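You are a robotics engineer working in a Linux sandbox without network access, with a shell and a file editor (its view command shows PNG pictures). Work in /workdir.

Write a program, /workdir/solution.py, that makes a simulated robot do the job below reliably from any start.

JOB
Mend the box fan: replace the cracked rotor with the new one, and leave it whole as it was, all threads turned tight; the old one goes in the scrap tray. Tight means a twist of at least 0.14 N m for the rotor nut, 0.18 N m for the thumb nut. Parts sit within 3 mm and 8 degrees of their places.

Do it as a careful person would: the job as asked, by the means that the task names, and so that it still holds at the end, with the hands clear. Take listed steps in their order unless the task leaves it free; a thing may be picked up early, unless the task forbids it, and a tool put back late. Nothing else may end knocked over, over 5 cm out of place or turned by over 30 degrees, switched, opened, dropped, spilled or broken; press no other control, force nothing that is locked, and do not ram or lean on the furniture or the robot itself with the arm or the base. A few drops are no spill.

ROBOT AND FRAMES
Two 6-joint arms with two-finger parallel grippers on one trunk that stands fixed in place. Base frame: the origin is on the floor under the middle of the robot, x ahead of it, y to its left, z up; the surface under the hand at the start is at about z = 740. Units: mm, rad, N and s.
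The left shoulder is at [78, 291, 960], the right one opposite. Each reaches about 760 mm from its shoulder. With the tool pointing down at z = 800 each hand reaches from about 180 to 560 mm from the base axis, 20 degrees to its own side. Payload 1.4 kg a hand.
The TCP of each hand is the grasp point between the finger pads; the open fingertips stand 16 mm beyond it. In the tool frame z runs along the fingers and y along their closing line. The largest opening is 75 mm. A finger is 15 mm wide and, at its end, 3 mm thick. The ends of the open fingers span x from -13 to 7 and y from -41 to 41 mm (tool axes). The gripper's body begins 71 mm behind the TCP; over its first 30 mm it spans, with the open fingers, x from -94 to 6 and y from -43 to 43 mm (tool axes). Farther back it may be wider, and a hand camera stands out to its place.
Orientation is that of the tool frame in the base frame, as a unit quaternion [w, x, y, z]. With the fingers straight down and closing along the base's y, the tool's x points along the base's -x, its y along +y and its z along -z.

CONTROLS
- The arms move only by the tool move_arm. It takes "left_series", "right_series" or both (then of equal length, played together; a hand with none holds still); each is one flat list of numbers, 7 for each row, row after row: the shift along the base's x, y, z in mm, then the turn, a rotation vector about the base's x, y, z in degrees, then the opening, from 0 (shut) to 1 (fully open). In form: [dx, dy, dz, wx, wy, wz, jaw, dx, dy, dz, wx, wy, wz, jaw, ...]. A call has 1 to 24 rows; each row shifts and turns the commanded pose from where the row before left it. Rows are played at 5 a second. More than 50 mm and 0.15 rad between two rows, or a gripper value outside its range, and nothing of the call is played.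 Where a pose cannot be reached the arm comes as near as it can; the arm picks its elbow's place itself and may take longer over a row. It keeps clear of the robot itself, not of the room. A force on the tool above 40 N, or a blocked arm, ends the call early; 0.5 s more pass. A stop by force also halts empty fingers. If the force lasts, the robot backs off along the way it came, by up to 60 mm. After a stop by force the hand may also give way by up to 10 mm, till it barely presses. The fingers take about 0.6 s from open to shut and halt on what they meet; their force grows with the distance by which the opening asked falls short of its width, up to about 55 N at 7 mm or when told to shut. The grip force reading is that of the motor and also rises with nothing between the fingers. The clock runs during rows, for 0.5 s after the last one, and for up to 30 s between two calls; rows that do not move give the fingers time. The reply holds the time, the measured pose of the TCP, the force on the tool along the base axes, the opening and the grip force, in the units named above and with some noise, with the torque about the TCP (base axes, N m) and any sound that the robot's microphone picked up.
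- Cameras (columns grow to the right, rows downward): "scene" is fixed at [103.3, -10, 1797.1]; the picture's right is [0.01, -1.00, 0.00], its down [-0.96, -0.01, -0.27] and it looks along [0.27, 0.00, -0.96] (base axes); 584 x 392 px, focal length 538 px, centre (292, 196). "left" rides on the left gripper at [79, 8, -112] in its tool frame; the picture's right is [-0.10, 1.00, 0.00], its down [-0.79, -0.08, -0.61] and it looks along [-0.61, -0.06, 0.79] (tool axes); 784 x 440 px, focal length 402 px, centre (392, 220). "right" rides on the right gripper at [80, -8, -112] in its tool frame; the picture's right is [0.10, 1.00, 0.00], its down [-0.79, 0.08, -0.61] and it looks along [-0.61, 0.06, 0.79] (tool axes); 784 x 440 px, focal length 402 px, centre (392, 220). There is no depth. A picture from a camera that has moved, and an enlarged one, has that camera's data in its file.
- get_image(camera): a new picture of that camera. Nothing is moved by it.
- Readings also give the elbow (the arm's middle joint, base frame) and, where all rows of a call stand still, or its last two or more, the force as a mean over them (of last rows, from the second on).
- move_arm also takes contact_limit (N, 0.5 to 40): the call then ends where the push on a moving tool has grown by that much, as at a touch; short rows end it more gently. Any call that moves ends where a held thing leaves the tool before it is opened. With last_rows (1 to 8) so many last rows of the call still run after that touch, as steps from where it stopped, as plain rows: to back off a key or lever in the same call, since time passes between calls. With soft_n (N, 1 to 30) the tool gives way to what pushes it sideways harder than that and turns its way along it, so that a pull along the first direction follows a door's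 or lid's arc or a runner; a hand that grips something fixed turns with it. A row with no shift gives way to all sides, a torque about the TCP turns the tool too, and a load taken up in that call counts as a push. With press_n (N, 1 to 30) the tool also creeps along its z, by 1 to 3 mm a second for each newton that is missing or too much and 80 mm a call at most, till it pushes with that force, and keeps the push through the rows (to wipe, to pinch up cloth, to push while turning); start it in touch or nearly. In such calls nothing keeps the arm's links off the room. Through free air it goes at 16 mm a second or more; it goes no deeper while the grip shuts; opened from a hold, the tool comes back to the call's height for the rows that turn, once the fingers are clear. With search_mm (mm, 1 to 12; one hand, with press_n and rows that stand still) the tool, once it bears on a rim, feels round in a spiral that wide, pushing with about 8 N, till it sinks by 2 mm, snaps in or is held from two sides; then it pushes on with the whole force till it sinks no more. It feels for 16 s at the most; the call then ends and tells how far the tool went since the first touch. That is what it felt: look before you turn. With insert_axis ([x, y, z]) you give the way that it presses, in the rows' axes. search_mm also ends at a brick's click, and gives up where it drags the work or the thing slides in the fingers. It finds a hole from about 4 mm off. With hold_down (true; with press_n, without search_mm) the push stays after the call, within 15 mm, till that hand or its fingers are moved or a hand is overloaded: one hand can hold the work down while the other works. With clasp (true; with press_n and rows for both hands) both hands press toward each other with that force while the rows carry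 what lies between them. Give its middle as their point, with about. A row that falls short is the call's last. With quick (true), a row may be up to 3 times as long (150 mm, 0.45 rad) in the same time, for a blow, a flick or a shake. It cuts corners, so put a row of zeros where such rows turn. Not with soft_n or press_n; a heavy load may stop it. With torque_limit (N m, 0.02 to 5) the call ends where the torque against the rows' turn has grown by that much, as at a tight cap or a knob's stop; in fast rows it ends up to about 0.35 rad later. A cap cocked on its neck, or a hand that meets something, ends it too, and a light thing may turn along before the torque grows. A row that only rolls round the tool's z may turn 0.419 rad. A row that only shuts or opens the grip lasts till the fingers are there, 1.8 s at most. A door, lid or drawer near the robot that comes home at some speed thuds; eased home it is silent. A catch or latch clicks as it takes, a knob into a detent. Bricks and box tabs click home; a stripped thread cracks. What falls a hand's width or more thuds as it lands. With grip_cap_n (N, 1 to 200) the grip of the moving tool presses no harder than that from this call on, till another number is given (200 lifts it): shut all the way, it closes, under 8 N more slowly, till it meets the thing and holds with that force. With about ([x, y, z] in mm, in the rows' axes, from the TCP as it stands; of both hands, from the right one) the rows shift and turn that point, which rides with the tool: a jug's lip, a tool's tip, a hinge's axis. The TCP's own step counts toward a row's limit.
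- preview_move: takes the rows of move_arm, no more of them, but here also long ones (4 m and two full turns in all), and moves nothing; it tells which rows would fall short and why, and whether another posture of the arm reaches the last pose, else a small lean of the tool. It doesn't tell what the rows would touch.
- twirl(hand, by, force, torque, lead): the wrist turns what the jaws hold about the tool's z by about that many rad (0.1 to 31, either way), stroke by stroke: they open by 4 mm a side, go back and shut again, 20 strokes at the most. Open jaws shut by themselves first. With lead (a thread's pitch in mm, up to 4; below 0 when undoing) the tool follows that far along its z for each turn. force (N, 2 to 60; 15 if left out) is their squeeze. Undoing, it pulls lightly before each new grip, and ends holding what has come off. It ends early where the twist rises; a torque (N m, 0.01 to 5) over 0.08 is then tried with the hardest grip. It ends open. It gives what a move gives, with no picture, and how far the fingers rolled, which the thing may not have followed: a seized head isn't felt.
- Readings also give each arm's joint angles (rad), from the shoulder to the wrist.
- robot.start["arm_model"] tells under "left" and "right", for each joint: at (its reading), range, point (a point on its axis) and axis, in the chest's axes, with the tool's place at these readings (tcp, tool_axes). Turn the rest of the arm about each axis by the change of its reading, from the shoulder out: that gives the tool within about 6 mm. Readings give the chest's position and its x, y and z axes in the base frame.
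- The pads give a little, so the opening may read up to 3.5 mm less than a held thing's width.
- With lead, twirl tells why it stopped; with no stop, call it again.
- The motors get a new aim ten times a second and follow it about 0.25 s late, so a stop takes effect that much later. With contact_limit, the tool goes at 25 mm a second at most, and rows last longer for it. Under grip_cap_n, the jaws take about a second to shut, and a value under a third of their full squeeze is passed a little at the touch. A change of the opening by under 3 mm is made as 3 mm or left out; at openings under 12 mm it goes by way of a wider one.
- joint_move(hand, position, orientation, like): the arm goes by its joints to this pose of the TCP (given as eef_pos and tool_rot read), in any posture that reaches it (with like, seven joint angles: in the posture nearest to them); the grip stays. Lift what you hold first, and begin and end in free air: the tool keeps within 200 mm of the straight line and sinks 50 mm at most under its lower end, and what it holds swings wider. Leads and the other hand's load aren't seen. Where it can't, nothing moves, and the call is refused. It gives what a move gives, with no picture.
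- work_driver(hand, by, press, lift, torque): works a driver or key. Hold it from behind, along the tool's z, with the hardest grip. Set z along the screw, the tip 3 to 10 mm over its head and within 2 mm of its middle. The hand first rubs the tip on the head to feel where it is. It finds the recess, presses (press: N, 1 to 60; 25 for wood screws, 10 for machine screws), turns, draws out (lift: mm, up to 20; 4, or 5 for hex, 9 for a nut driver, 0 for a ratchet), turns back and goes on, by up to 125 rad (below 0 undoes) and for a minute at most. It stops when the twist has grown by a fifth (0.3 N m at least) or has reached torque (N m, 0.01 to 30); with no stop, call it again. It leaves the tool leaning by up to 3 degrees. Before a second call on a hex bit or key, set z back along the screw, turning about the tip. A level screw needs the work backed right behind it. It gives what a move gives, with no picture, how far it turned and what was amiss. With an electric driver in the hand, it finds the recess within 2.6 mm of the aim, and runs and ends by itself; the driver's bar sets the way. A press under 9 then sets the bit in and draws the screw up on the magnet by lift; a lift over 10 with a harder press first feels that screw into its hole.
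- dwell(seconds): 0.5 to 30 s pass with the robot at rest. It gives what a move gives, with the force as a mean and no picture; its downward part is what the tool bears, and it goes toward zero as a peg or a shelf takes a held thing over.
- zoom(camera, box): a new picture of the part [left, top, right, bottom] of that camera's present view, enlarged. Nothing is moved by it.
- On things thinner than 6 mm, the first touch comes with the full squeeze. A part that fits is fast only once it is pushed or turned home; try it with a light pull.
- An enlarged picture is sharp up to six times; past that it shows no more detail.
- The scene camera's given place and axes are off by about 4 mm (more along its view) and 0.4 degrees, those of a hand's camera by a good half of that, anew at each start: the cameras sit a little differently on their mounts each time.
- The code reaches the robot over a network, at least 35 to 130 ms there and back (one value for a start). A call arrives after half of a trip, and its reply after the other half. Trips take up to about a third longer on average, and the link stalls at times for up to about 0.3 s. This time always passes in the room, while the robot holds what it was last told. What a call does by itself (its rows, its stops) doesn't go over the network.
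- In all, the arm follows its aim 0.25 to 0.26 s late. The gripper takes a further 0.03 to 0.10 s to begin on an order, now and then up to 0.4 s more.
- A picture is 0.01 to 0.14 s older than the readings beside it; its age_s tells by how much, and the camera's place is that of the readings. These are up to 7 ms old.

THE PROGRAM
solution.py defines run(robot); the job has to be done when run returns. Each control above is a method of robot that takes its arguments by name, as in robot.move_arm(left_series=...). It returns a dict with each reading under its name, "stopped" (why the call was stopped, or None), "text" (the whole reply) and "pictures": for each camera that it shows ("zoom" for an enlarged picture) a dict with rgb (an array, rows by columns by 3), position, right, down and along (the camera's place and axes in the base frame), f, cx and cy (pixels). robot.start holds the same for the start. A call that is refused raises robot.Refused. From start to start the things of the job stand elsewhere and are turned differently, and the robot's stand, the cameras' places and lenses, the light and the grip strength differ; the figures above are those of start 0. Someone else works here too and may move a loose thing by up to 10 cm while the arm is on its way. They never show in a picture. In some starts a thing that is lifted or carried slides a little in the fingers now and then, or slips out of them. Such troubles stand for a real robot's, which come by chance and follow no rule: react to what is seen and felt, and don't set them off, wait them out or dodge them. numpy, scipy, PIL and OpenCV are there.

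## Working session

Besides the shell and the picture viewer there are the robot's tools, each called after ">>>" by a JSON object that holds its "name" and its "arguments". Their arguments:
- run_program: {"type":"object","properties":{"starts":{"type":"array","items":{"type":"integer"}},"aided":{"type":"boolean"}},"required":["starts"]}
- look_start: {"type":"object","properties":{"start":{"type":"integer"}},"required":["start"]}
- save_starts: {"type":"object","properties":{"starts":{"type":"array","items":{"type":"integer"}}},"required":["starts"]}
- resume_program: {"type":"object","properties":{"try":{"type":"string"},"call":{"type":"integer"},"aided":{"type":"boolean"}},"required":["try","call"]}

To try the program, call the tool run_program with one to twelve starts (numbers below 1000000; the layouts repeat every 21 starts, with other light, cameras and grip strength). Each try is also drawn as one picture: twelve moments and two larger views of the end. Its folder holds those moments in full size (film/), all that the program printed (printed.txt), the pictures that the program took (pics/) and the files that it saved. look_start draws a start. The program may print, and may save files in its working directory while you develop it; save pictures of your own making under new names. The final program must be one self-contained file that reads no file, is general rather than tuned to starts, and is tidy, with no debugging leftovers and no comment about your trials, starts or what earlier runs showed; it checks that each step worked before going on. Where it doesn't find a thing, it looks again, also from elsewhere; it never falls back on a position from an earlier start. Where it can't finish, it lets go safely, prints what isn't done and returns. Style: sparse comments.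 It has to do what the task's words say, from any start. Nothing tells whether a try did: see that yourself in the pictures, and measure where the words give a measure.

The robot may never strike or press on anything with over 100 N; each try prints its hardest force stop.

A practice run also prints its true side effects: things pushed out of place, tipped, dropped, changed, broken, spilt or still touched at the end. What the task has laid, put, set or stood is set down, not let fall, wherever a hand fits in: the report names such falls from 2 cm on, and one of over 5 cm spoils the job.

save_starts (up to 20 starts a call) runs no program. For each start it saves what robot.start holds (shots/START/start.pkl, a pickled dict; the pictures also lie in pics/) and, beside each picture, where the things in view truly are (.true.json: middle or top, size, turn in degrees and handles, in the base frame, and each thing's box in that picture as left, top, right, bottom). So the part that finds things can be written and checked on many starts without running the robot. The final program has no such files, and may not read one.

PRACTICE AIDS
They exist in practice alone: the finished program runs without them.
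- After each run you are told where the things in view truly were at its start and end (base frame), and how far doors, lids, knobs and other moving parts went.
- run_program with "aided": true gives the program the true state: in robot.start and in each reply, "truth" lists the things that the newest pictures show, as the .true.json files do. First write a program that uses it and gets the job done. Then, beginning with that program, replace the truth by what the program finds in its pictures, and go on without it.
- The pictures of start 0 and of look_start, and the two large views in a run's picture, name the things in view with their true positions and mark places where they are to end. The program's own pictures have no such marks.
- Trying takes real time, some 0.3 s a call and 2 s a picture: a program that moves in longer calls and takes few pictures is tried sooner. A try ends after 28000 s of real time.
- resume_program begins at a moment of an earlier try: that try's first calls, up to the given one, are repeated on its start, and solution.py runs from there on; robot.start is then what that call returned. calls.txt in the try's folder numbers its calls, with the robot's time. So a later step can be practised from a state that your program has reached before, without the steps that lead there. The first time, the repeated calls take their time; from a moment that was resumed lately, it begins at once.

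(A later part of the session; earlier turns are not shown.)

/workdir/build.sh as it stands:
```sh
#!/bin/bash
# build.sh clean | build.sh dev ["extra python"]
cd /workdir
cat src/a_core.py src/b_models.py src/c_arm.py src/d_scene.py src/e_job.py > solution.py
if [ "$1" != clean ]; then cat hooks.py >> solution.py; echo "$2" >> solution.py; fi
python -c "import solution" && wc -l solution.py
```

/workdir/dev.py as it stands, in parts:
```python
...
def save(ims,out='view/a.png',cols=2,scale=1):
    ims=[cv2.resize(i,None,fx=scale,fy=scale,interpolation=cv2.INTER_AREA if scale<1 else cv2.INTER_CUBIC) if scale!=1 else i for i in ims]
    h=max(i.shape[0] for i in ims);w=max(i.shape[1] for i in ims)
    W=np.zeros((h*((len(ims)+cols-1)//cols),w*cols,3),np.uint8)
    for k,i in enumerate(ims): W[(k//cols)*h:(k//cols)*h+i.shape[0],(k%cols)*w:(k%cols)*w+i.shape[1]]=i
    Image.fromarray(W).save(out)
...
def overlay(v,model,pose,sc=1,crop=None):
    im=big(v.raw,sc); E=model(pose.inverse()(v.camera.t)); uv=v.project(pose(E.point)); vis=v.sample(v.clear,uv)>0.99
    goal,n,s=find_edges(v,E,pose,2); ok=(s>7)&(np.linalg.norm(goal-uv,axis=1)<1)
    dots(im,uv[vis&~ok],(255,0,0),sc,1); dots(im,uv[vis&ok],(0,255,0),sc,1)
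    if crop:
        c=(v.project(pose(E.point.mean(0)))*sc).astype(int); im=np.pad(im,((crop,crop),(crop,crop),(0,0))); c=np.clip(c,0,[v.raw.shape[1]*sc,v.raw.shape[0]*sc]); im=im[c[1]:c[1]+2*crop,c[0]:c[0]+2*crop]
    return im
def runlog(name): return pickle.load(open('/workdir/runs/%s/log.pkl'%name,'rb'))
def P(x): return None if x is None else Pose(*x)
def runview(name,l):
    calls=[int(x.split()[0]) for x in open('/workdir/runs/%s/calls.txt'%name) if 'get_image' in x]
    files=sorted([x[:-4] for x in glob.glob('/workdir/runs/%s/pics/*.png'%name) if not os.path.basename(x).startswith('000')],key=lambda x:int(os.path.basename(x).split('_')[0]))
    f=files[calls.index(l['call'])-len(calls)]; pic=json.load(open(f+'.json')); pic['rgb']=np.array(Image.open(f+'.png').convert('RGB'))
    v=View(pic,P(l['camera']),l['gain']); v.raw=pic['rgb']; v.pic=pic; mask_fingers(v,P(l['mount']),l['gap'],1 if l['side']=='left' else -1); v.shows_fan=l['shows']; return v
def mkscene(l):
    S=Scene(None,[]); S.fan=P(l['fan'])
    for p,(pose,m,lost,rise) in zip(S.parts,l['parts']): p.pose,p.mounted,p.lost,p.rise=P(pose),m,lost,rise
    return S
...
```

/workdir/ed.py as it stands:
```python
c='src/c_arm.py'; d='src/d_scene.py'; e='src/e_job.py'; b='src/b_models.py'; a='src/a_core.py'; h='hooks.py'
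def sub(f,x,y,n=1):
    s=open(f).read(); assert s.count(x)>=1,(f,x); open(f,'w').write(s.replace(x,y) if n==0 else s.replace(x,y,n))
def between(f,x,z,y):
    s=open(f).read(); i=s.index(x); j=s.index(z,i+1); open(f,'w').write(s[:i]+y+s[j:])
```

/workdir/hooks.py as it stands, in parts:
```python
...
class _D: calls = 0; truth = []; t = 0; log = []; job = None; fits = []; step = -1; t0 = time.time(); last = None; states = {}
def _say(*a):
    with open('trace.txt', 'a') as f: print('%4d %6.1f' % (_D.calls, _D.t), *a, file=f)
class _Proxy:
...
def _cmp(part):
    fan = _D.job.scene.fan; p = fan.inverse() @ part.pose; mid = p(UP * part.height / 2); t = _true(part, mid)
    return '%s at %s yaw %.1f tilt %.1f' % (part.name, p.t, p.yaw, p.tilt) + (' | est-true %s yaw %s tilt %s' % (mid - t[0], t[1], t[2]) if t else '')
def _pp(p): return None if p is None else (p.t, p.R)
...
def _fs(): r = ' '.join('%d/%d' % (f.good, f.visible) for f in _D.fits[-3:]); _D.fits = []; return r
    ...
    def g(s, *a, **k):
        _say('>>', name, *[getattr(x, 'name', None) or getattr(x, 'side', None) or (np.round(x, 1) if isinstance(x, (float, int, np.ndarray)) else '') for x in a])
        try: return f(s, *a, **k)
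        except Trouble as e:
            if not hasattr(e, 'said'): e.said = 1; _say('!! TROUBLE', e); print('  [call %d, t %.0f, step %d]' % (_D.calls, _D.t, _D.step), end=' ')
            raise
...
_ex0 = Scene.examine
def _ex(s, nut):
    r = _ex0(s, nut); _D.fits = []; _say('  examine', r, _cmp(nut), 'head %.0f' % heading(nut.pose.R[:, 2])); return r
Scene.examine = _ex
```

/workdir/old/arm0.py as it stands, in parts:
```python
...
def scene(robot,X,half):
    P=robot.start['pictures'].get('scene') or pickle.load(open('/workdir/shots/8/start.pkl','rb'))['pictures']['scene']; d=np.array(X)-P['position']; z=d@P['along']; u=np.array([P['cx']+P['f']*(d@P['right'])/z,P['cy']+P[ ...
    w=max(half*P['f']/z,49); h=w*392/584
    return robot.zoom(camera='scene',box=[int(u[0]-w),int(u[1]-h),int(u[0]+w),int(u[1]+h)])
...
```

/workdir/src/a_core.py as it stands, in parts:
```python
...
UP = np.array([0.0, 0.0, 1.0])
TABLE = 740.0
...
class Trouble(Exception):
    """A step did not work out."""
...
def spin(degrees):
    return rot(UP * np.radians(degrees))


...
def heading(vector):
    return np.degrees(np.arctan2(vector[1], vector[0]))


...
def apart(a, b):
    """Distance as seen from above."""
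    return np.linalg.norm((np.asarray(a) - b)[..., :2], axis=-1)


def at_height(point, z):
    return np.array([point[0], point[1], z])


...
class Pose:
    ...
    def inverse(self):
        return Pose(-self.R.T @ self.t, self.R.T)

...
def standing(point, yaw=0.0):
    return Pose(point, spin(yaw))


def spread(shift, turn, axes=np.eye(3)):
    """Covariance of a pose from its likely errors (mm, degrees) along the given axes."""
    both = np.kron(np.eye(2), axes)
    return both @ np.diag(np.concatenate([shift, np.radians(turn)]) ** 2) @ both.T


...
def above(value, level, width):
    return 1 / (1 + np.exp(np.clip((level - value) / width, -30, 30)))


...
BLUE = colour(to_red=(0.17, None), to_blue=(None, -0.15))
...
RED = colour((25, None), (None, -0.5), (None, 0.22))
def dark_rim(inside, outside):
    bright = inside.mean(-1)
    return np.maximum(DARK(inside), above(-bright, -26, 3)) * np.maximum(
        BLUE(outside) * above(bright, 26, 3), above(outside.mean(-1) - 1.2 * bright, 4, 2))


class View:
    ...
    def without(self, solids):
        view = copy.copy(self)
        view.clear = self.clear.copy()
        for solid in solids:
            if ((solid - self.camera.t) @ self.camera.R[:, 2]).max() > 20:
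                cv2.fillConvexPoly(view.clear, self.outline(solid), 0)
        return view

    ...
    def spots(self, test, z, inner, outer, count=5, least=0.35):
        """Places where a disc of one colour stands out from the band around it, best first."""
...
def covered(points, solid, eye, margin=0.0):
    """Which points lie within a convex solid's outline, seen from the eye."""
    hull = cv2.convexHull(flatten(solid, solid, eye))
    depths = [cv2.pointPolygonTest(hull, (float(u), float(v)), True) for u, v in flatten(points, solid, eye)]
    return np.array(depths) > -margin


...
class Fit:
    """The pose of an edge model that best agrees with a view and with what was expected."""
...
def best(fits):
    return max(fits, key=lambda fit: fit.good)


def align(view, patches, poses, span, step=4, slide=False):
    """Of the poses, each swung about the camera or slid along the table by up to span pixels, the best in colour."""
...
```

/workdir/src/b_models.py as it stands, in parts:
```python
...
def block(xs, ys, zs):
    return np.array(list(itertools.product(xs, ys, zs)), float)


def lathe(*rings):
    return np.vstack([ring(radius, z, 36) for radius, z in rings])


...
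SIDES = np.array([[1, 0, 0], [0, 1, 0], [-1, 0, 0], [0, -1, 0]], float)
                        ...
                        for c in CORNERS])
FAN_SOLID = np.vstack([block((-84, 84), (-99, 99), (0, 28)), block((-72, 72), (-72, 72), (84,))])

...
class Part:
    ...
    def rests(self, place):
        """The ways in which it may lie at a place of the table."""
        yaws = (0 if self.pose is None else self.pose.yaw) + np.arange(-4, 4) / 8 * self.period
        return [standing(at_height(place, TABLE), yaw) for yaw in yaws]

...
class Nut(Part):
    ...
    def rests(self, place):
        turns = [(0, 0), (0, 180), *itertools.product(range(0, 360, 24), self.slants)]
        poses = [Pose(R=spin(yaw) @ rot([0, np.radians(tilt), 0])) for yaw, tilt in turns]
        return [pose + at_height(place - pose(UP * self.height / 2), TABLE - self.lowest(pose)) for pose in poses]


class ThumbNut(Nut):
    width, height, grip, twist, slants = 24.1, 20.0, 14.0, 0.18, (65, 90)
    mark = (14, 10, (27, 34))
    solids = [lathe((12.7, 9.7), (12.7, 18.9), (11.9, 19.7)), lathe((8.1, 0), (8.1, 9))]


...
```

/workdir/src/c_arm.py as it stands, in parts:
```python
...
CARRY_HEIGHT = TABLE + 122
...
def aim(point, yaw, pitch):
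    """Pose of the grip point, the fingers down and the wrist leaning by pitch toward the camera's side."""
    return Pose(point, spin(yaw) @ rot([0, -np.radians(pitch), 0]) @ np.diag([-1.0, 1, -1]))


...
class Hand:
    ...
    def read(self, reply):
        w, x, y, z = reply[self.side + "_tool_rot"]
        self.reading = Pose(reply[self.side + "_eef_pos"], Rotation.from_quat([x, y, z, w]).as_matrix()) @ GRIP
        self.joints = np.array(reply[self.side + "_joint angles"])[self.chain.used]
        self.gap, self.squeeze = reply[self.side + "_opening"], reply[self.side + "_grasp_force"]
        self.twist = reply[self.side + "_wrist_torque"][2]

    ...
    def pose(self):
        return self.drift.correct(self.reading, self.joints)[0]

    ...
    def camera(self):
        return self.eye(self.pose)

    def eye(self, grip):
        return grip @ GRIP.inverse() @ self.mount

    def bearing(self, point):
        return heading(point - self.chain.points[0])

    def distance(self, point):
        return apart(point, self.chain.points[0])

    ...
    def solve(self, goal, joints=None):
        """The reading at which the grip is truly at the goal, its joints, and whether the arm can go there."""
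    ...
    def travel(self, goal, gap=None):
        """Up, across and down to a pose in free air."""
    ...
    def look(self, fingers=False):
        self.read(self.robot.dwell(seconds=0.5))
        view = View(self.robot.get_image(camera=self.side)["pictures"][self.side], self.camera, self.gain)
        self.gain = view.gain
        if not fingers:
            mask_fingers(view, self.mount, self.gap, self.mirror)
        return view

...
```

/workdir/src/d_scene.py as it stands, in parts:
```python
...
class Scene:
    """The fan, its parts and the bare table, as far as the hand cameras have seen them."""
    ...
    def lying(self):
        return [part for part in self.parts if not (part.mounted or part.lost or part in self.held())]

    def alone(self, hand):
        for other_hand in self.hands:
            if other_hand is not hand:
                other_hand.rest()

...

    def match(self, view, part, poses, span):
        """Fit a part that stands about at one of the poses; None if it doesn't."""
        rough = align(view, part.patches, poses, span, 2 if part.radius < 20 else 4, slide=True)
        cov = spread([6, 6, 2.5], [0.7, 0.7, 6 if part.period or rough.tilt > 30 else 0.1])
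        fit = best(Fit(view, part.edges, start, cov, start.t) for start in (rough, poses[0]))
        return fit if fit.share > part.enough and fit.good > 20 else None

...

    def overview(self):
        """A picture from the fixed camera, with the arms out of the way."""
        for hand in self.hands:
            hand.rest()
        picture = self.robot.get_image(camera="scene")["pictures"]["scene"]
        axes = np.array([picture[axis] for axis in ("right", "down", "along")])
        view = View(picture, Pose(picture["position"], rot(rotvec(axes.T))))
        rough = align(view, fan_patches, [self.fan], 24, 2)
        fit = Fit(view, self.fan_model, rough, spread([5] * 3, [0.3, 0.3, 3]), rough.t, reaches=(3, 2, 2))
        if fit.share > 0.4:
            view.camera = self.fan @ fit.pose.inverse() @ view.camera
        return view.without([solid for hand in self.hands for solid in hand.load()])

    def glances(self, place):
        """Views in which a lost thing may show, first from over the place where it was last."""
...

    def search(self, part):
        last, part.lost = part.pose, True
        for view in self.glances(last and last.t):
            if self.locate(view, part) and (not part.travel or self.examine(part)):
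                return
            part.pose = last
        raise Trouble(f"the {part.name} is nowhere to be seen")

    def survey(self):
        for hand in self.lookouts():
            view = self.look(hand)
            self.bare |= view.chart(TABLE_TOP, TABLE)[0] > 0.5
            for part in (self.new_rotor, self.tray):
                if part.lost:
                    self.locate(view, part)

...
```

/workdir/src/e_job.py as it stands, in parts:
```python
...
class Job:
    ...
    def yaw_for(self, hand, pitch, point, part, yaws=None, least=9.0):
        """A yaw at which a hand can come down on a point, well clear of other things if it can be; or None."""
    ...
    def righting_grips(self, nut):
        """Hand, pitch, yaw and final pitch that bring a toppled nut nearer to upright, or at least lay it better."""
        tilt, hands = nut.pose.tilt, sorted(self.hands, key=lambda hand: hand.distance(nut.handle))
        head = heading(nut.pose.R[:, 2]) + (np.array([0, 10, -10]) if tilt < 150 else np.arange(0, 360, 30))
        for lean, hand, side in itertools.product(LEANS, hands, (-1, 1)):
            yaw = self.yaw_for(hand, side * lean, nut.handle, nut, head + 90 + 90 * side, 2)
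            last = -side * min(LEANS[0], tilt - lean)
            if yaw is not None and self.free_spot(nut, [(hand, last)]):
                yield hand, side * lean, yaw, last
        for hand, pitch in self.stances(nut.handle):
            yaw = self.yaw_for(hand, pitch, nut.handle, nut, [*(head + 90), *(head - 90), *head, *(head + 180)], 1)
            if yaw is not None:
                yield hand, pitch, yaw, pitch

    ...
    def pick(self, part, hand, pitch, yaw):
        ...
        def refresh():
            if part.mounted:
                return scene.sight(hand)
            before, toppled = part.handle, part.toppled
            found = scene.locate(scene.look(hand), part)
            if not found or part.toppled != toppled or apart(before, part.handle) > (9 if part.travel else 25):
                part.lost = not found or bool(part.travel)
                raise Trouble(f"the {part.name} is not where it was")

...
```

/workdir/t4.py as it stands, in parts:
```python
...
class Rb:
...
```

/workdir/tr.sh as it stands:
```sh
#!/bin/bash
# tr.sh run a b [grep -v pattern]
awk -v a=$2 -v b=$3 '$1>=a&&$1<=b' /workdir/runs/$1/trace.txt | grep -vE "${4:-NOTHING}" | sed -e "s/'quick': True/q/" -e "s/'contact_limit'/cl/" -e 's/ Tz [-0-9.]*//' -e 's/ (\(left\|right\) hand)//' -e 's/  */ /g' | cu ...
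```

```bash
cd /workdir && cat > t13.py <<'E'
from t4 import *
def load(name,call):
    st=pickle.load(open('runs/%s/state_%d.pkl'%(name,call),'rb')); r=Rb(0); r.start=st['start']; J=Job(r); S=J.scene
    def dec(x):
        if isinstance(x,tuple) and x and x[0]=='@pose': return Pose(x[1],x[2])
        if isinstance(x,tuple) and x and x[0]=='@part': return S.parts[x[1]]
        return x
    for o,d in zip([S,*S.parts,*J.hands,*[h.drift for h in J.hands]],pickle.loads(st['state'])): o.__dict__.update({k:dec(v) for k,v in d.items()})
    return J,S
if __name__=='__main__':
  J,S=load('024_start23',623); nut=S.thumb_nuts[3]; nut.lost=False; nut.toppled=True
  for off in ((84,-190),(-140,-20),(-40,150),(-100,-160),(90,150)):
    R=nut.rests(S.fan([*off,0]))
    for k in (1,3,7,11,15,19,23,27,31):
        nut.pose=R[k]; t=time.time(); g=next(J.righting_grips(nut),None)
        print(off,'tilt %.0f head %.0f'%(nut.pose.tilt,heading(nut.pose.R[:,2])),g and (g[0].side,g[1],round(g[2]),round(g[3])),'%.1fs'%(time.time()-t))
E
python t13.py
```

```text
(84, -190) tilt 180 head 0 ('right', 32, 450, -38) 0.1s
(84, -190) tilt 90 head 0 ('right', 15, 90, 15) 0.0s
(84, -190) tilt 90 head 48 ('right', 15, 58, 15) 0.2s
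(84, -190) tilt 90 head 96 ('right', 15, 86, 15) 0.0s
(84, -190) tilt 90 head 144 ('right', 38, 334, -38) 0.1s
(84, -190) tilt 90 head -168 ('right', 15, -268, 15) 0.0s
(84, -190) tilt 90 head -120 None 0.0s
(84, -190) tilt 90 head -72 ('right', 15, 98, 15) 0.0s
(84, -190) tilt 90 head -24 ('right', 15, 76, 15) 0.0s
(-140, -20) tilt 180 head 0 ('right', -38, 120, 38) 0.1s
(-140, -20) tilt 90 head 0 ('right', 15, 90, 15) 0.1s
(-140, -20) tilt 90 head 48 ('right', 15, -42, 15) 0.1s
(-140, -20) tilt 90 head 96 ('right', -38, 106, 38) 0.1s
(-140, -20) tilt 90 head 144 ('right', -38, 144, 38) 0.1s
(-140, -20) tilt 90 head -168 ('right', 38, 12, -38) 0.1s
(-140, -20) tilt 90 head -120 ('right', 38, 60, -38) 0.1s
(-140, -20) tilt 90 head -72 ('right', 38, 98, -38) 0.1s
(-140, -20) tilt 90 head -24 ('right', 15, 66, 15) 0.1s
(-40, 150) tilt 180 head 0 ('left', -38, 60, 38) 0.1s
(-40, 150) tilt 90 head 0 ('left', 15, -90, 15) 0.4s
(-40, 150) tilt 90 head 48 ('left', -38, 48, 38) 0.1s
(-40, 150) tilt 90 head 96 ('left', 38, 276, -38) 0.1s
(-40, 150) tilt 90 head 144 ('left', 38, 324, -38) 0.1s
(-40, 150) tilt 90 head -168 ('left', 38, 12, -38) 0.1s
(-40, 150) tilt 90 head -120 ('left', 38, 50, -38) 0.1s
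(-40, 150) tilt 90 head -72 ('left', 15, 18, 15) 0.1s
(-40, 150) tilt 90 head -24 ('left', 15, -114, 15) 0.2s
(-100, -160) tilt 180 head 0 ('right', -38, 120, 38) 0.1s
(-100, -160) tilt 90 head 0 ('right', 15, 90, 15) 0.4s
(-100, -160) tilt 90 head 48 ('right', 15, -42, 15) 0.1s
(-100, -160) tilt 90 head 96 ('right', -38, 106, 38) 0.1s
(-100, -160) tilt 90 head 144 ('right', 38, 324, -38) 0.2s
(-100, -160) tilt 90 head -168 ('right', 38, 12, -38) 0.1s
(-100, -160) tilt 90 head -120 ('right', 38, 60, -38) 0.1s
(-100, -160) tilt 90 head -72 ('right', -38, -82, 38) 0.0s
(-100, -160) tilt 90 head -24 ('right', -26, -34, 38) 0.1s
(90, 150) tilt 180 head 0 ('left', 38, 270, -38) 0.2s
(90, 150) tilt 90 head 0 ('left', 25, 0, 25) 0.5s
(90, 150) tilt 90 head 48 ('left', 20, -42, 20) 0.6s
(90, 150) tilt 90 head 96 ('left', -38, 86, 38) 0.1s
(90, 150) tilt 90 head 144 ('left', 38, 324, -38) 0.1s
(90, 150) tilt 90 head -168 ('left', 38, 2, -38) 0.1s
(90, 150) tilt 90 head -120 ('left', 20, -30, 20) 0.1s
(90, 150) tilt 90 head -72 ('left', 25, 8, 25) 0.5s
(90, 150) tilt 90 head -24 ('left', 25, -24, 25) 0.6s
```

```bash
cd /workdir && python - <<'E'
from ed import *
sub(e,'''            yaw = self.yaw_for(hand, pitch, nut.handle, nut, [*(head + 90), *(head - 90), *head, *(head + 180)], 1)
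''','''            yaws = [head[0] + quarter + off for off in (0, 15, -15, 30, -30) for quarter in (90, -90, 180, 0)]
            yaw = self.yaw_for(hand, pitch, nut.handle, nut, yaws, 1)
''')
E
./build.sh dev 'RESUME=("024_start23",623)'
```

```text
1750 solution.py
```

>>> {"name": "resume_program", "arguments": {"try": "024_start23", "call": 623, "aided": true}}

```text
start 23: the program ran to its end; ended at 1493 s after 256 calls; force stops 0; side effects: none; picture: runs/027_start23/film.png
truly, at the start (base frame, mm): new rotor middle [368.0, 110.0, 751.0], turned -25.0 degrees; wire guard middle [458.0, -90.0, 807.0], turned -90.0 degrees; rotor nut middle [458.0, -90.0, 792.0], turned -90.0 degrees; thumb nut middle [401.0, -33.0, 813.0], turned -90.0 degrees; thumb nut middle [515.0, -33.0, 813.0], turned -90.0 degrees; thumb nut middle [401.0, -147.0, 813.0], turned -90.0 degrees; thumb nut middle [515.0, -147.0, 813.0], turned -90.0 degrees; cracked rotor middle [458.0, -90.0, 773.0], turned -90.0 degrees; scrap tray top [518.0, -390.0, 744.0], turned -90.0 degrees; box fan case middle [458.0, -90.0, 781.0], turned -90.0 degrees; scrap tray middle [518.0, -390.0, 757.0], turned -90.0 degrees
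truly, at the end (base frame, mm): new rotor middle [459.0, -90.0, 773.0], turned -38.0 degrees; wire guard middle [458.0, -90.0, 807.0], turned -89.0 degrees; rotor nut middle [458.0, -90.0, 792.0], turned -80.0 degrees; thumb nut middle [401.0, -33.0, 813.0], turned -109.0 degrees; thumb nut middle [515.0, -32.0, 813.0], turned -129.0 degrees; thumb nut middle [402.0, -147.0, 813.0], turned -103.0 degrees; thumb nut middle [542.0, -280.0, 753.0], turned 53.0 degrees; cracked rotor middle [518.0, -392.0, 755.0], turned -128.0 degrees; scrap tray top [518.0, -390.0, 744.0], turned -90.0 degrees; scrap tray middle [518.0, -390.0, 757.0], turned -90.0 degrees; box fan case middle [458.0, -90.0, 781.0], turned -90.0 degrees
  [call 702, t 1244, step 14] Trouble: the thumb nut is nowhere to be seen
  [call 725, t 1275, step 14] Trouble: the thumb nut is not where it was
  [call 746, t 1303, step 14] Trouble: the thumb nut is not where it was
  [call 839, t 1441, step 14] Trouble: the thumb nut is nowhere to be seen
  [call 861, t 1473, step 14] Trouble: the thumb nut is not where it was
  [call 874, t 1486, step 14] Trouble: the thumb nut is out of reach
Not done: fit a thumb nut
calls 879 t 1493.0 real 1430
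```

```bash
cd /workdir; ls runs | tail -3; ./tr.sh 027_start23 620 760 ' mv '
```

```text
024_start33
025_start25
027_start23
 623 0.0 ==== step 14 put_on thumb nut real 1091
 623 0.0 >> put_on thumb nut
 623 0.0 >> search thumb nut
 627 1138.2 look r at [ 3. -164.8 168.7] yaw 6 True 150/151 innov [-0.5 0.4 0.6] [ 0.1 -0. -0. ]
 627 1138.2 locate False 34/62 30/80 14/72 thumb nut at [ 43.5 -160. 1. ] yaw -86.1 tilt 0.1 | est-true [-40.5 30. -2. ] yaw 53.0 tilt 90
 630 1140.8 look r at [ -64.7 -174.6 169.8] yaw 6 True 178/187 innov [-0.4 -0.3 0.1] [ 0. 0. -0.]
 630 1140.8 locate False 4/63 12/94 8/58 thumb nut at [ 43.5 -160. 1. ] yaw -86.1 tilt 0.1 | est-true [-40.5 30. -2. ] yaw 53.0 tilt 90
 632 1142.7 locate True 4/272 50/79 47/75 thumb nut at [-322.9 -506. 13.1] yaw -25.5 tilt 90.0 | est-true [-397.7 -319.8 0.1] yaw 53.0 tilt 90
 635 1146.6 look r at [-245.2 -492.5 122.8] yaw -168 False 0/0 innov [ 0.4 -1. 0.5] [-0.1 -0.1 -0.1]
 638 1148.8 look r at [-263.7 -461.3 123.2] yaw -138 False 0/0 innov [ 0.3 -0.2 0. ] [-0. 0. 0.]
 641 1151.0 look r at [-294.9 -442.1 121.7] yaw -107 False 0/0 innov [-0.7 0.6 -0.3] [-0.1 0.1 0.3]
 641 1151.0 examine False thumb nut at [-322.9 -506. 13.1] yaw -25.5 tilt 90.0 | est-true [-397.7 -319.8 0.1] yaw 53.0 tilt 90 head -24
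 644 1162.0 look r at [-113.1 -31.4 201.4] yaw 15 True 141/150 innov [0.7 0.8 0.2] [ 0.2 -0.2 -0.1]
 644 1162.0 locate True 32/78 54/67 thumb nut at [ 83.9 -191.9 -0.5] yaw 2.0 tilt 0.1 | est-true [-0.1 -1.9 -3.5] yaw 53.0 tilt 90
 647 1165.1 look r at [ 61.6 -125. 121.2] yaw -73 False 0/0 innov [0.2 0. 0.2] [0.2 0. 0. ]
 650 1167.7 look r at [ 14.7 -195.6 121.8] yaw 1 True 98/105 innov [ 0.5 -0. 0.6] [ 0.1 -0.1 0.1]
 653 1170.3 look r at [ 68.9 -259.6 125.1] yaw 76 True 141/166 innov [ 0.3 -0.1 2.1] [ 0.1 -0.3 -0.4]
 653 1170.3 examine False thumb nut at [ 83.9 -191.9 -0.5] yaw 2.0 tilt 0.1 | est-true [-0.1 -1.9 -3.5] yaw 53.0 tilt 90 head -114
 656 1179.7 look r at [-114. -240.3 201. ] yaw 0 True 165/173 innov [1.5 0.3 1.2] [-0.1 -0.4 -0. ]
 656 1179.7 locate True 48/79 36/67 thumb nut at [ 80.7 -181.5 7.5] yaw -70.5 tilt 65.0 | est-true [-0.2 -0. -1.3] yaw 53.0 tilt 90
 659 1183.0 look r at [ 61.4 -123.1 123.2] yaw -73 False 0/0 innov [0.2 0.4 0.1] [0.1 0.1 0. ]
 662 1185.7 look r at [ 14.5 -194.9 121.3] yaw 2 True 100/106 innov [-0. -0.8 0.4] [ 0. -0.1 -0.1]
 665 1188.4 look r at [ 68.5 -257.9 124.3] yaw 76 True 138/165 innov [ 0.3 -0. 2. ] [ 0.1 -0.2 -0.2]
 665 1188.4 examine False thumb nut at [ 80.7 -181.5 7.5] yaw -70.5 tilt 65.0 | est-true [-0.2 -0. -1.3] yaw 53.0 tilt 90 head -72
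 668 1198.3 look r at [ -43.3 -266.5 200.2] yaw -15 True 95/100 innov [-0.3 1.4 0.4] [ 0.1 -0.1 0.1]
 668 1198.3 locate True 52/73 32/48 thumb nut at [ 75.7 -183.1 12.8] yaw 172.2 tilt 90.0 | est-true [-0.9 0.1 -0.2] yaw 53.0 tilt 90
 671 1201.6 look r at [ 60.1 -123.7 122.4] yaw -73 False 0/0 innov [0.3 0.3 0.1] [-0.1 -0.1 0.1]
 674 1204.2 look r at [ 14.2 -195.6 121.3] yaw 1 True 98/106 innov [ 0.3 -1.2 -0. ] [0.1 0.1 0. ]
 677 1206.8 look r at [ 67.9 -258.7 124.3] yaw 76 True 140/166 innov [0.3 0.1 1.8] [ 0.1 -0.3 -0.2]
 677 1206.8 examine False thumb nut at [ 75.7 -183.1 12.8] yaw 172.2 tilt 90.0 | est-true [-0.9 0.1 -0.2] yaw 53.0 tilt 90 head -44
 680 1216.3 look r at [ -47.9 -157.3 220.7] yaw 35 True 205/219 innov [-0. 0.7 0.5] [ 0.2 -0.1 0.1]
 680 1216.3 locate True 45/79 27/61 thumb nut at [ 81.1 -202.1 12.5] yaw -93.1 tilt 90.0 | est-true [ 0.2 -2.6 -0.5] yaw 53.0 tilt 90
 683 1219.6 look r at [ 62.5 -126.7 121.9] yaw -73 False 0/0 innov [ 0.6 0.1 -0.4] [-0.1 -0.1 0.1]
 686 1222.3 look r at [ 14.5 -197.4 120.9] yaw 1 True 97/103 innov [ 0.2 -0.6 0.3] [-0. -0.1 -0.2]
 689 1224.9 look r at [ 70.7 -260. 124.5] yaw 76 True 135/163 innov [0.9 0. 1.7] [ 0.1 -0.3 -0.1]
 689 1224.9 examine False thumb nut at [ 81.1 -202.1 12.5] yaw -93.1 tilt 90.0 | est-true [ 0.2 -2.6 -0.5] yaw 53.0 tilt 90 head 70
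 693 1236.3 look l at [-119.5 209.8 200.7] yaw -15 True 121/134 innov [ 0.5 -0.7 0.1] [-0.1 -0.2 0.1]
 693 1236.3 locate False 20/42 16/43 thumb nut at [ 43.5 -160. 1. ] yaw -86.1 tilt 0.1 | est-true [-40.5 30. -2. ] yaw 53.0 tilt 90
 696 1239.4 look l at [-137.3 419.4 200.3] yaw 0 True 71/76 innov [1.2 0. 1.2] [-0.1 -0.2 0.1]
 696 1239.4 locate False thumb nut at [ 43.5 -160. 1. ] yaw -86.1 tilt 0.1 | est-true [-40.5 30. -2. ] yaw 53.0 tilt 90
 699 1241.7 look l at [-69.3 451. 199.7] yaw 15 False 0/0 innov [ 0.2 -0.4 0.6] [ 0. -0.1 0. ]
 699 1241.7 locate False 36/68 21/91 18/76 thumb nut at [ 43.5 -160. 1. ] yaw -86.1 tilt 0.1 | est-true [-40.5 30. -2. ] yaw 53.0 tilt 90
 702 1244.4 look l at [-66.4 340.2 220. ] yaw -35 True 127/148 innov [-0.9 -1.1 0.1] [-0. -0.1 -0. ]
 702 1244.4 locate False 11/24 24/74 0/77 thumb nut at [ 43.5 -160. 1. ] yaw -86.1 tilt 0.1 | est-true [-40.5 30. -2. ] yaw 53.0 tilt 90
 702 1244.4 !! TROUBLE the thumb nut is nowhere to be seen
 702 1244.4 >> recover
 706 1249.0 >> put_on thumb nut
 706 1249.0 >> search thumb nut
 710 1252.8 look r at [ 4.6 -163.4 170.7] yaw 6 True 141/142 innov [-0.1 0.7 0.1] [-0.1 0. 0.1]
 710 1252.8 locate True 66/78 38/62 thumb nut at [ 75.4 -183.7 13.1] yaw 139.1 tilt 90.1 | est-true [-1.1 -0.2 0. ] yaw 53.0 tilt 90
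 713 1256.0 look r at [ 60.6 -123.9 122.5] yaw -73 False 0/0 innov [0.2 0.2 0.2] [ 0. -0. 0.]
 716 1258.8 look r at [ 13. -195.9 121.4] yaw 1 True 103/107 innov [ 0.4 -1.1 0.1] [-0. -0. -0.]
 719 1261.5 look r at [ 68.9 -259.2 123.8] yaw 76 True 145/170 innov [-0.1 0. 0.9] [ 0.1 -0.2 -0.2]
 719 1261.5 examine True thumb nut at [ 75.3 -183.7 12.9] yaw 164.7 tilt 90.0 | est-true [-1.1 -0.2 -0.1] yaw 53.0 tilt 90 head -42
 719 1261.5 >> pick thumb nut right 15 77.6
 722 1273.0 look r at [ 86.9 -192.6 65.6] yaw 78 True 81/95 innov [-0. 0.2 -0. ] [-0.1 0. 0.1]
 722 1273.0 locate True 43/78 44/78 thumb nut at [ 75.7 -184.5 13.1] yaw -40.7 tilt 89.9 | est-true [-0.5 -0.7 0.1] yaw 53.0 tilt 90
 725 1275.1 look r at [ 86.6 -193.1 38.9] yaw 78 True 64/78 innov [ 0.3 -0. 0.6] [-0.2 -0. 0.1]
 725 1275.1 locate False 7/77 17/111 7/75 thumb nut at [ 75.7 -184.5 13.1] yaw -40.7 tilt 89.9 | est-true [-0.5 -0.7 0.1] yaw 53.0 tilt 90
 725 1275.1 !! TROUBLE the thumb nut is not where it was
 725 1275.1 >> recover
 730 1281.1 >> put_on thumb nut
 730 1281.1 >> search thumb nut
 734 1284.6 look r at [ 35. -185. 169.] yaw 3 True 101/106 innov [-0.8 1.9 0. ] [0.1 0.1 0.1]
 734 1284.6 locate True 62/79 27/61 thumb nut at [ 75.1 -183.8 13.2] yaw 140.0 tilt 90.1 | est-true [-1.3 -0.3 0.2] yaw 53.0 tilt 90
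 737 1287.5 look r at [ 60. -124.8 122.5] yaw -73 False 0/0 innov [ 0.2 0.3 -0.2] [-0. 0. 0.2]
 740 1290.2 look r at [ 13.8 -195.2 122.2] yaw 2 True 102/107 innov [ 1.1 -0.4 0.5] [-0. -0.1 0.2]
 743 1292.8 look r at [ 68. -259.7 123.4] yaw 76 True 134/159 innov [ 0. -0.8 1.1] [ 0. -0.3 -0.3]
 743 1292.8 examine True thumb nut at [ 75.3 -183.6 13. ] yaw 146.5 tilt 90.0 | est-true [-1.2 -0.2 -0. ] yaw 53.0 tilt 90 head -43
 743 1292.8 >> pick thumb nut right 15 77.0
 746 1303.3 look r at [ 85.7 -192.5 66.3] yaw 77 True 74/95 74/95 68/94 innov [-0. -0.1 -0.1] [0.1 0.1 0. ]
 746 1303.3 locate False 10/76 23/85 3/76 thumb nut at [ 75.3 -183.6 13. ] yaw 146.5 tilt 90.0 | est-true [-1.2 -0.2 -0. ] yaw 53.0 tilt 90
 746 1303.3 !! TROUBLE the thumb nut is not where it was
 746 1303.3 >> recover
 751 1309.7 >> put_on thumb nut
 751 1309.7 >> search thumb nut
 755 1313.3 look r at [ 35.6 -184.4 167.7] yaw 3 True 104/106 innov [-0.7 1.6 -0.3] [0.1 0.1 0.1]
 755 1313.3 locate True 64/79 29/62 thumb nut at [ 75.1 -183.9 13. ] yaw 143.0 tilt 90.1 | est-true [-1.3 -0.4 -0. ] yaw 53.0 tilt 90
 758 1316.2 look r at [ 60.5 -123.8 123.1] yaw -73 False 0/0 innov [0.1 0.3 0.1] [-0. -0. 0.]
```

```bash
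cd /workdir && python - <<'E'
from dev import *
n='027_start23'; L={l['call']:l for l in runlog(n)}
S=mkscene(L[719]); nut=S.thumb_nuts[3]; pose=P(L[722]['locate'][1]); ims=[]
for c in (627,710,713,716,719,722,725,746):
    v=runview(n,L[c]); ims.append(overlay(v,nut.edges,pose,4,190)); cv2.putText(ims[-1],str(c),(5,20),0,0.7,(255,255,0),2)
save(ims,cols=4)
E
```

```text
(no output)
```

View /workdir/view/a.png

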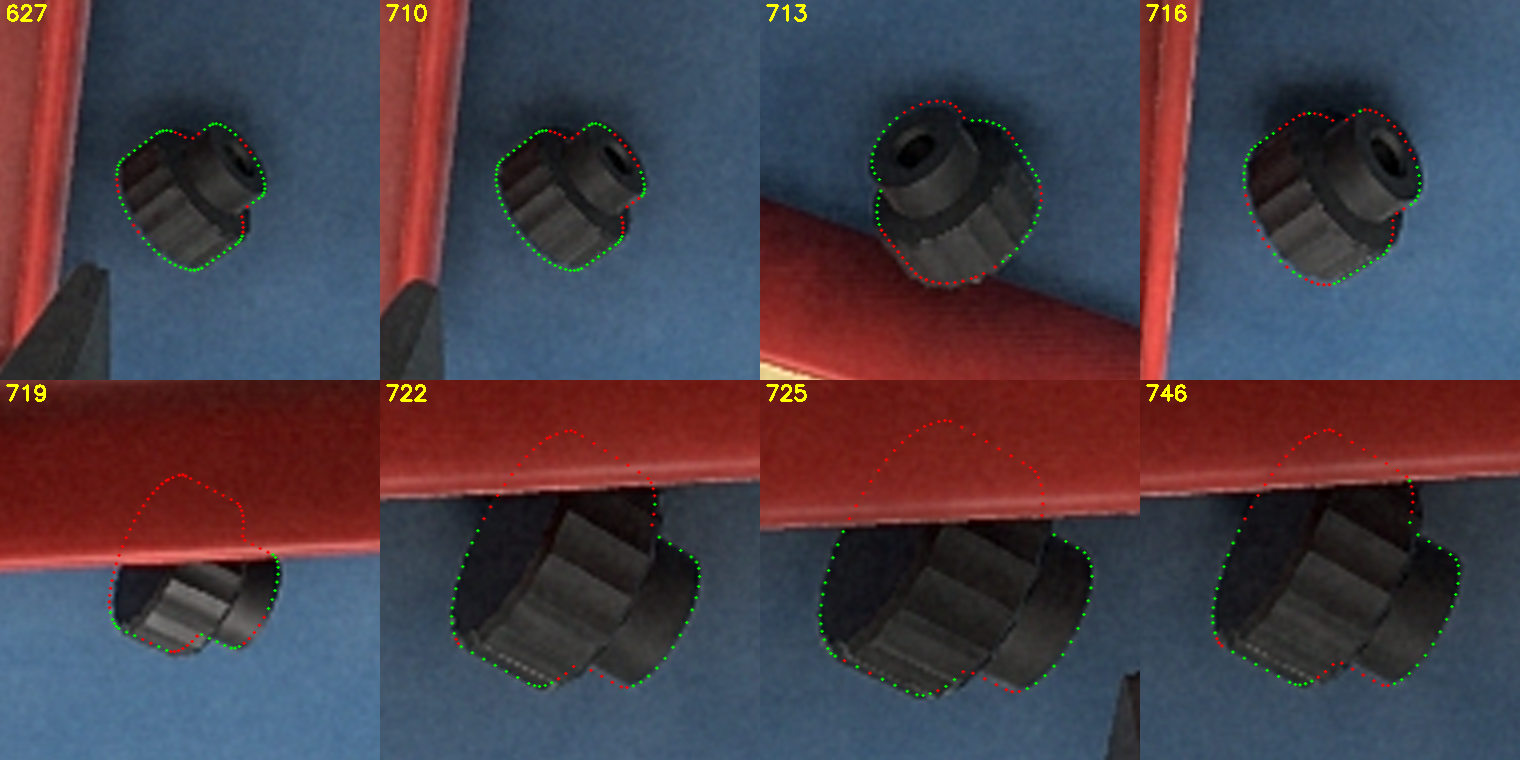

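```bash
cd /workdir && cat > t14.py <<'E'
from dev import *
n='027_start23'; L={l['call']:l for l in runlog(n)}
S=mkscene(L[719]); nut=S.thumb_nuts[3]; pose=P(L[722]['locate'][1])
V=[runview(n,L[c]) for c in (627,713,716,722,725,746)]
V[3:]=[v.without([S.tray.pose(S.tray.solids[0])]) for v in V[3:]]
n2='024_start23'; L2=[l for l in runlog(n2) if 'locate' in l and l['locate'][0]<4 and l['locate'][2] and l['call']<600][:6]
U=[(runview(n2,l),P(l['locate'][1])) for l in L2]
for lo,rf,rh,top in [(9.7,8.1,12.7,19.7),(9,8.1,12.7,19.7),(8.4,8.1,12.7,19.7),(7.9,8.1,12.7,19.7),(7.4,8.1,12.7,19.7),(8.2,8.1,12.7,20),(8.2,8.1,12.5,20),(8.2,8.4,12.7,20),(8.2,7.8,12.7,20),(8.2,8.1,12.9,20),(8.2,8.1,12.7,20.4)]:
    nut.solids=[lathe((rh,lo),(rh,top-.8),(rh-.8,top)),lathe((rf,0),(rf,9))]
    F=[Fit(v,nut.edges,pose,spread([6,6,2.5],[.7,.7,8]),pose(UP*10)) for v in V]
    G=[Fit(v,nut.edges,p,spread([6,6,2.5],[.7,.7,.1]),p.t) for v,p in U]
    print(lo,rf,rh,top,np.array([f.share for f in F]),'%.3f'%np.mean([f.share for f in F]),np.array([f.share for f in G]),'%.3f'%np.mean([f.share for f in G]))
E
python t14.py
```

```text
9.7 8.1 12.7 19.7 [0.92 0.66 0.84 0.74 0.81 0.73] 0.783 [0.94 0.94 0.84 0.89 0.78 0.77] 0.860
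9 8.1 12.7 19.7 [0.97 0.67 0.88 0.85 0.81 0.81] 0.833 [0.95 0.96 0.93 0.85 0.79 0.79] 0.878
8.4 8.1 12.7 19.7 [0.97 0.7  0.89 0.85 0.79 0.87] 0.847 [0.89 0.9  0.92 0.78 0.72 0.77] 0.830
7.9 8.1 12.7 19.7 [0.94 0.66 0.89 0.78 0.74 0.78] 0.799 [0.87 0.86 0.86 0.69 0.7  0.73] 0.782
7.4 8.1 12.7 19.7 [0.83 0.55 0.75 0.7  0.72 0.7 ] 0.710 [0.77 0.81 0.85 0.73 0.71 0.76] 0.771
8.2 8.1 12.7 20 [0.96 0.65 0.89 0.87 0.78 0.85] 0.836 [0.88 0.86 0.86 0.72 0.72 0.76] 0.800
8.2 8.1 12.5 20 [0.97 0.65 0.85 0.81 0.74 0.84] 0.812 [0.85 0.81 0.82 0.8  0.73 0.7 ] 0.785
8.2 8.4 12.7 20 [0.92 0.61 0.88 0.81 0.74 0.82] 0.799 [0.88 0.83 0.85 0.63 0.72 0.79] 0.784
8.2 7.8 12.7 20 [0.97 0.68 0.87 0.89 0.77 0.91] 0.846 [0.84 0.84 0.85 0.68 0.69 0.73] 0.772
8.2 8.1 12.9 20 [0.92 0.59 0.83 0.85 0.77 0.83] 0.799 [0.87 0.86 0.85 0.71 0.75 0.74] 0.797
8.2 8.1 12.7 20.4 [0.93 0.61 0.79 0.87 0.72 0.89] 0.800 [0.67 0.84 0.79 0.7  0.76 0.76] 0.757
```

```bash
cd /workdir && python - <<'E'
from ed import *
sub(b,"solids = [lathe((12.7, 9.7), (12.7, 18.9), (11.9, 19.7)), lathe((8.1, 0), (8.1, 9))]","solids = [lathe((12, 8.5), (12.7, 9.3), (12.7, 18.9), (11.9, 19.7)), lathe((8, 0), (8, 9))]")
sub(b,"(65, 90)","(63, 90)")
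sub(a,"BLUE(outside) * above(bright, 26, 3)","(BLUE(outside) + RED(outside)) * above(bright, 26, 3)")
sub(b,"FAN_SOLID = np.vstack([block((-84, 84), (-99, 99), (0, 28)), block((-72, 72), (-72, 72), (84,))])","FAN_BOX = block((-72, 72), (-72, 72), (0, 84))\nFAN_SOLID = np.vstack([block((-84, 84), (-99, 99), (0, 28)), FAN_BOX])")
between(d,"    def match(","    def overview(",'''    def screens(self, eye, point):
        """The solids of the fan and the tray, where they may stand between the eye and a point outside them."""
        solids = []
        for pose, solid in ((self.fan, FAN_BOX), (self.tray.pose, self.tray.solids[0])):
            if pose is not None:
                here, there = (SIDES @ pose.inverse()(each) > solid[:, 0].max() for each in (point, eye))
                if here.any() and not (here & there).any():
                    solids.append(pose(solid))
        return solids

    def match(self, view, part, poses, span):
        """Fit a part that lies about in one of the poses; None if it doesn't."""
        if part is not self.tray:
            view = view.without(self.screens(view.camera.t, poses[0].t))
        rough = align(view, part.patches, poses, span, 2 if part.radius < 20 else 4, slide=True)
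        cov = spread([6, 6, 2.5], [0.7, 0.7, 12 if rough.tilt > 30 else 6 if part.period else 0.1])
        fit = best(Fit(view, part.edges, start, cov, start(UP * part.height / 2)) for start in (rough, poses[0]))
        return fit if fit.share > part.enough and fit.good > 20 and np.trace(fit.cov[:2, :2]) < 25 else None

    def places(self, view, part):
        """Where something of a part's colour and size shows, apart from what is known."""
        height, inner, outer = part.mark
        known = [each for each in self.lying() if each is not part and each.tint is part.tint]
        return [place for place in view.without([self.fan(FAN_SOLID)]).spots(part.tint, TABLE + height, inner, outer)
                if all(apart(place, each.pose.t) > 20 for each in known)]

    def follow(self, view, part):
        """Update the pose of a loose thing that lies about where it did; returns whether it does."""
        fit = self.match(view, part, [part.pose if part.toppled else standing(part.pose.t, part.pose.yaw)], 24)
        if fit:
            part.pose = fit.pose
        return bool(fit)

    def locate(self, view, part):
        """Look for a loose thing all over a view; returns whether it shows there."""
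        if not part.lost and self.follow(view, part):
            return True
        for place in self.places(view, part):
            if fit := self.match(view, part, part.rests(place), 40):
                part.pose, part.lost = fit.pose, False
                return True
        return False

    def examine(self, nut, place):
        """Tell from three sides how a nut lies at a place; returns whether it is there at all."""
        hand = min(self.hands, key=lambda each: each.distance(place))
        poses = [aim(at_height(place, CARRY_HEIGHT) - 70 * spin(yaw)[:, 0], yaw, 25)
                 for yaw in hand.bearing(place) + np.arange(-90, 91, 15)]
        poses = [pose for pose in poses if hand.solve(pose)[2]]
        poses = [pose for pose in poses if not any(covered(place[None], solid, hand.eye(pose).t, 8)[0]
                                                   for solid in self.screens(hand.eye(pose).t, place))] or poses
        if not poses:
            return False
        self.alone(hand)
        views = []
        for index in sorted({0, len(poses) // 2, len(poses) - 1}):
            hand.travel(poses[index])
            views.append(self.look(hand))
        guesses = [[fit for view in views if (fit := self.match(view, nut, [rest], 24))] for rest in nut.rests(place)]
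        fits = max(guesses, key=lambda fits: sum(fit.share + 0.02 * (fit.pose.tilt < 30) for fit in fits))
        if 2 * len(fits) >= len(views):
            nut.pose = best(fits).pose
            nut.lost, nut.toppled = False, nut.pose.tilt > 30
        return not nut.lost

''')
between(d,"    def search(","    def survey(",'''    def search(self, part):
        last, part.lost, tried = part.pose and part.pose(UP * part.height / 2), True, []
        if part.toppled and self.examine(part, last):
            return
        for view in self.glances(last):
            if not part.travel and self.locate(view, part):
                return
            for place in self.places(view, part) if part.travel else []:
                if apart(place, last) < 250 and all(apart(place, each) > 15 for each in tried):
                    tried.append(place)
                    if self.examine(part, place):
                        return
        raise Trouble(f"the {part.name} is nowhere to be seen")

''')
between(e,"            before, toppled = part.handle","                raise Trouble(f\"the {part.name} is not where",'''            before = part.handle
            part.lost = not scene.follow(scene.look(hand), part) or apart(before, part.handle) > min(25, 0.6 * part.radius)
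            if part.lost:
''')
s=open(h).read()
s=s.replace('''def _ex(s, nut):
    r = _ex0(s, nut);''','''def _ex(s, nut, place):
    _say('>> examine', s.fan.inverse()(place)); r = _ex0(s, nut, place);''')
s+='''_fol0 = Scene.follow
def _fol(s, view, part):
    r = _fol0(s, view, part); _say('  follow', r, _fs(), _cmp(part)); _D.log[-1].setdefault('locate', (s.parts.index(part), _pp(part.pose), r)); return r
Scene.follow = _fol
'''
open(h,'w').write(s)
E
cat > t15.py <<'E'
from dev import *
import time
n='027_start23'; L={l['call']:l for l in runlog(n)}
S=mkscene(L[627]); nut=S.thumb_nuts[3]; nut.lost=True
for c in (627,630,644,656,668,680,693,696,699,702):
    print(c,[np.round(S.fan.inverse()(p)[:2]).tolist() for p in S.places(runview(n,L[c]),nut)])
for cs in ((647,650,653),(713,716,719)):
    views=[runview(n,L[c]) for c in cs]; place=S.fan([80,-186,14]); t=time.time()
    for rest in nut.rests(place):
        F=[S.match(v,nut,[rest],24) for v in views]
        if any(F): print('%.0f %.0f'%(rest.tilt,heading(rest.R[:,2])),[f and '%.2f %.0f'%(f.share,heading(f.pose.R[:,2])) for f in F])
    print(time.time()-t)
E
python t15.py
```

```text
627 [[90.0, -191.0], [231.0, -91.0]]
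630 [[87.0, -191.0], [231.0, -94.0], [-24.0, -310.0], [-28.0, -280.0]]
644 [[87.0, -194.0], [-28.0, -280.0]]
656 [[87.0, -191.0], [-28.0, -277.0], [-24.0, -322.0]]
668 [[90.0, -191.0], [231.0, -91.0], [236.0, -4.0], [299.0, 123.0], [-26.0, -322.0]]
680 [[87.0, -191.0], [234.0, -4.0], [303.0, 11.0]]
693 [[82.0, -189.0]]
696 []
699 [[154.0, 756.0], [296.0, 216.0]]
702 [[297.0, 188.0], [-30.0, -295.0]]
0 0 [None, None, '0.71 153']
90 48 [None, '0.59 46', None]
63 72 ['0.59 76', None, '0.68 79']
90 72 [None, None, '0.70 71']
63 96 ['0.61 98', None, '0.65 91']
90 96 ['0.55 97', None, '0.58 96']
63 144 ['0.60 142', None, None]
90 144 ['0.57 144', None, None]
63 168 [None, '0.61 168', None]
63 -168 [None, '0.56 -170', None]
90 -168 [None, '0.56 -167', None]
63 -144 [None, '0.57 -143', '0.63 -144']
90 -144 ['0.58 -133', None, None]
90 -120 [None, None, '0.64 -127']
63 -48 [None, None, '0.72 -49']
90 -48 ['0.89 -41', '0.88 -39', '1.00 -40']
63 -24 [None, None, '0.58 -25']
90 -24 ['0.76 -35', '0.88 -36', '0.98 -37']
6.396491527557373
0 0 [None, None, '0.74 156']
63 72 ['0.65 75', None, '0.65 78']
90 72 [None, None, '0.68 70']
63 96 ['0.65 98', None, None]
90 96 [None, None, '0.58 97']
63 120 ['0.59 115', None, None]
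63 144 ['0.60 144', None, None]
90 168 [None, '0.58 174', None]
63 -144 [None, None, '0.68 -143']
90 -144 [None, None, '0.56 -137']
90 -120 [None, None, '0.63 -128']
90 -72 ['0.59 -68', None, None]
63 -48 ['0.57 -49', None, '0.69 -50']
90 -48 ['0.93 -41', '0.89 -39', '0.98 -41']
90 -24 ['0.92 -38', '0.85 -36', '1.00 -37']
6.557685136795044
```

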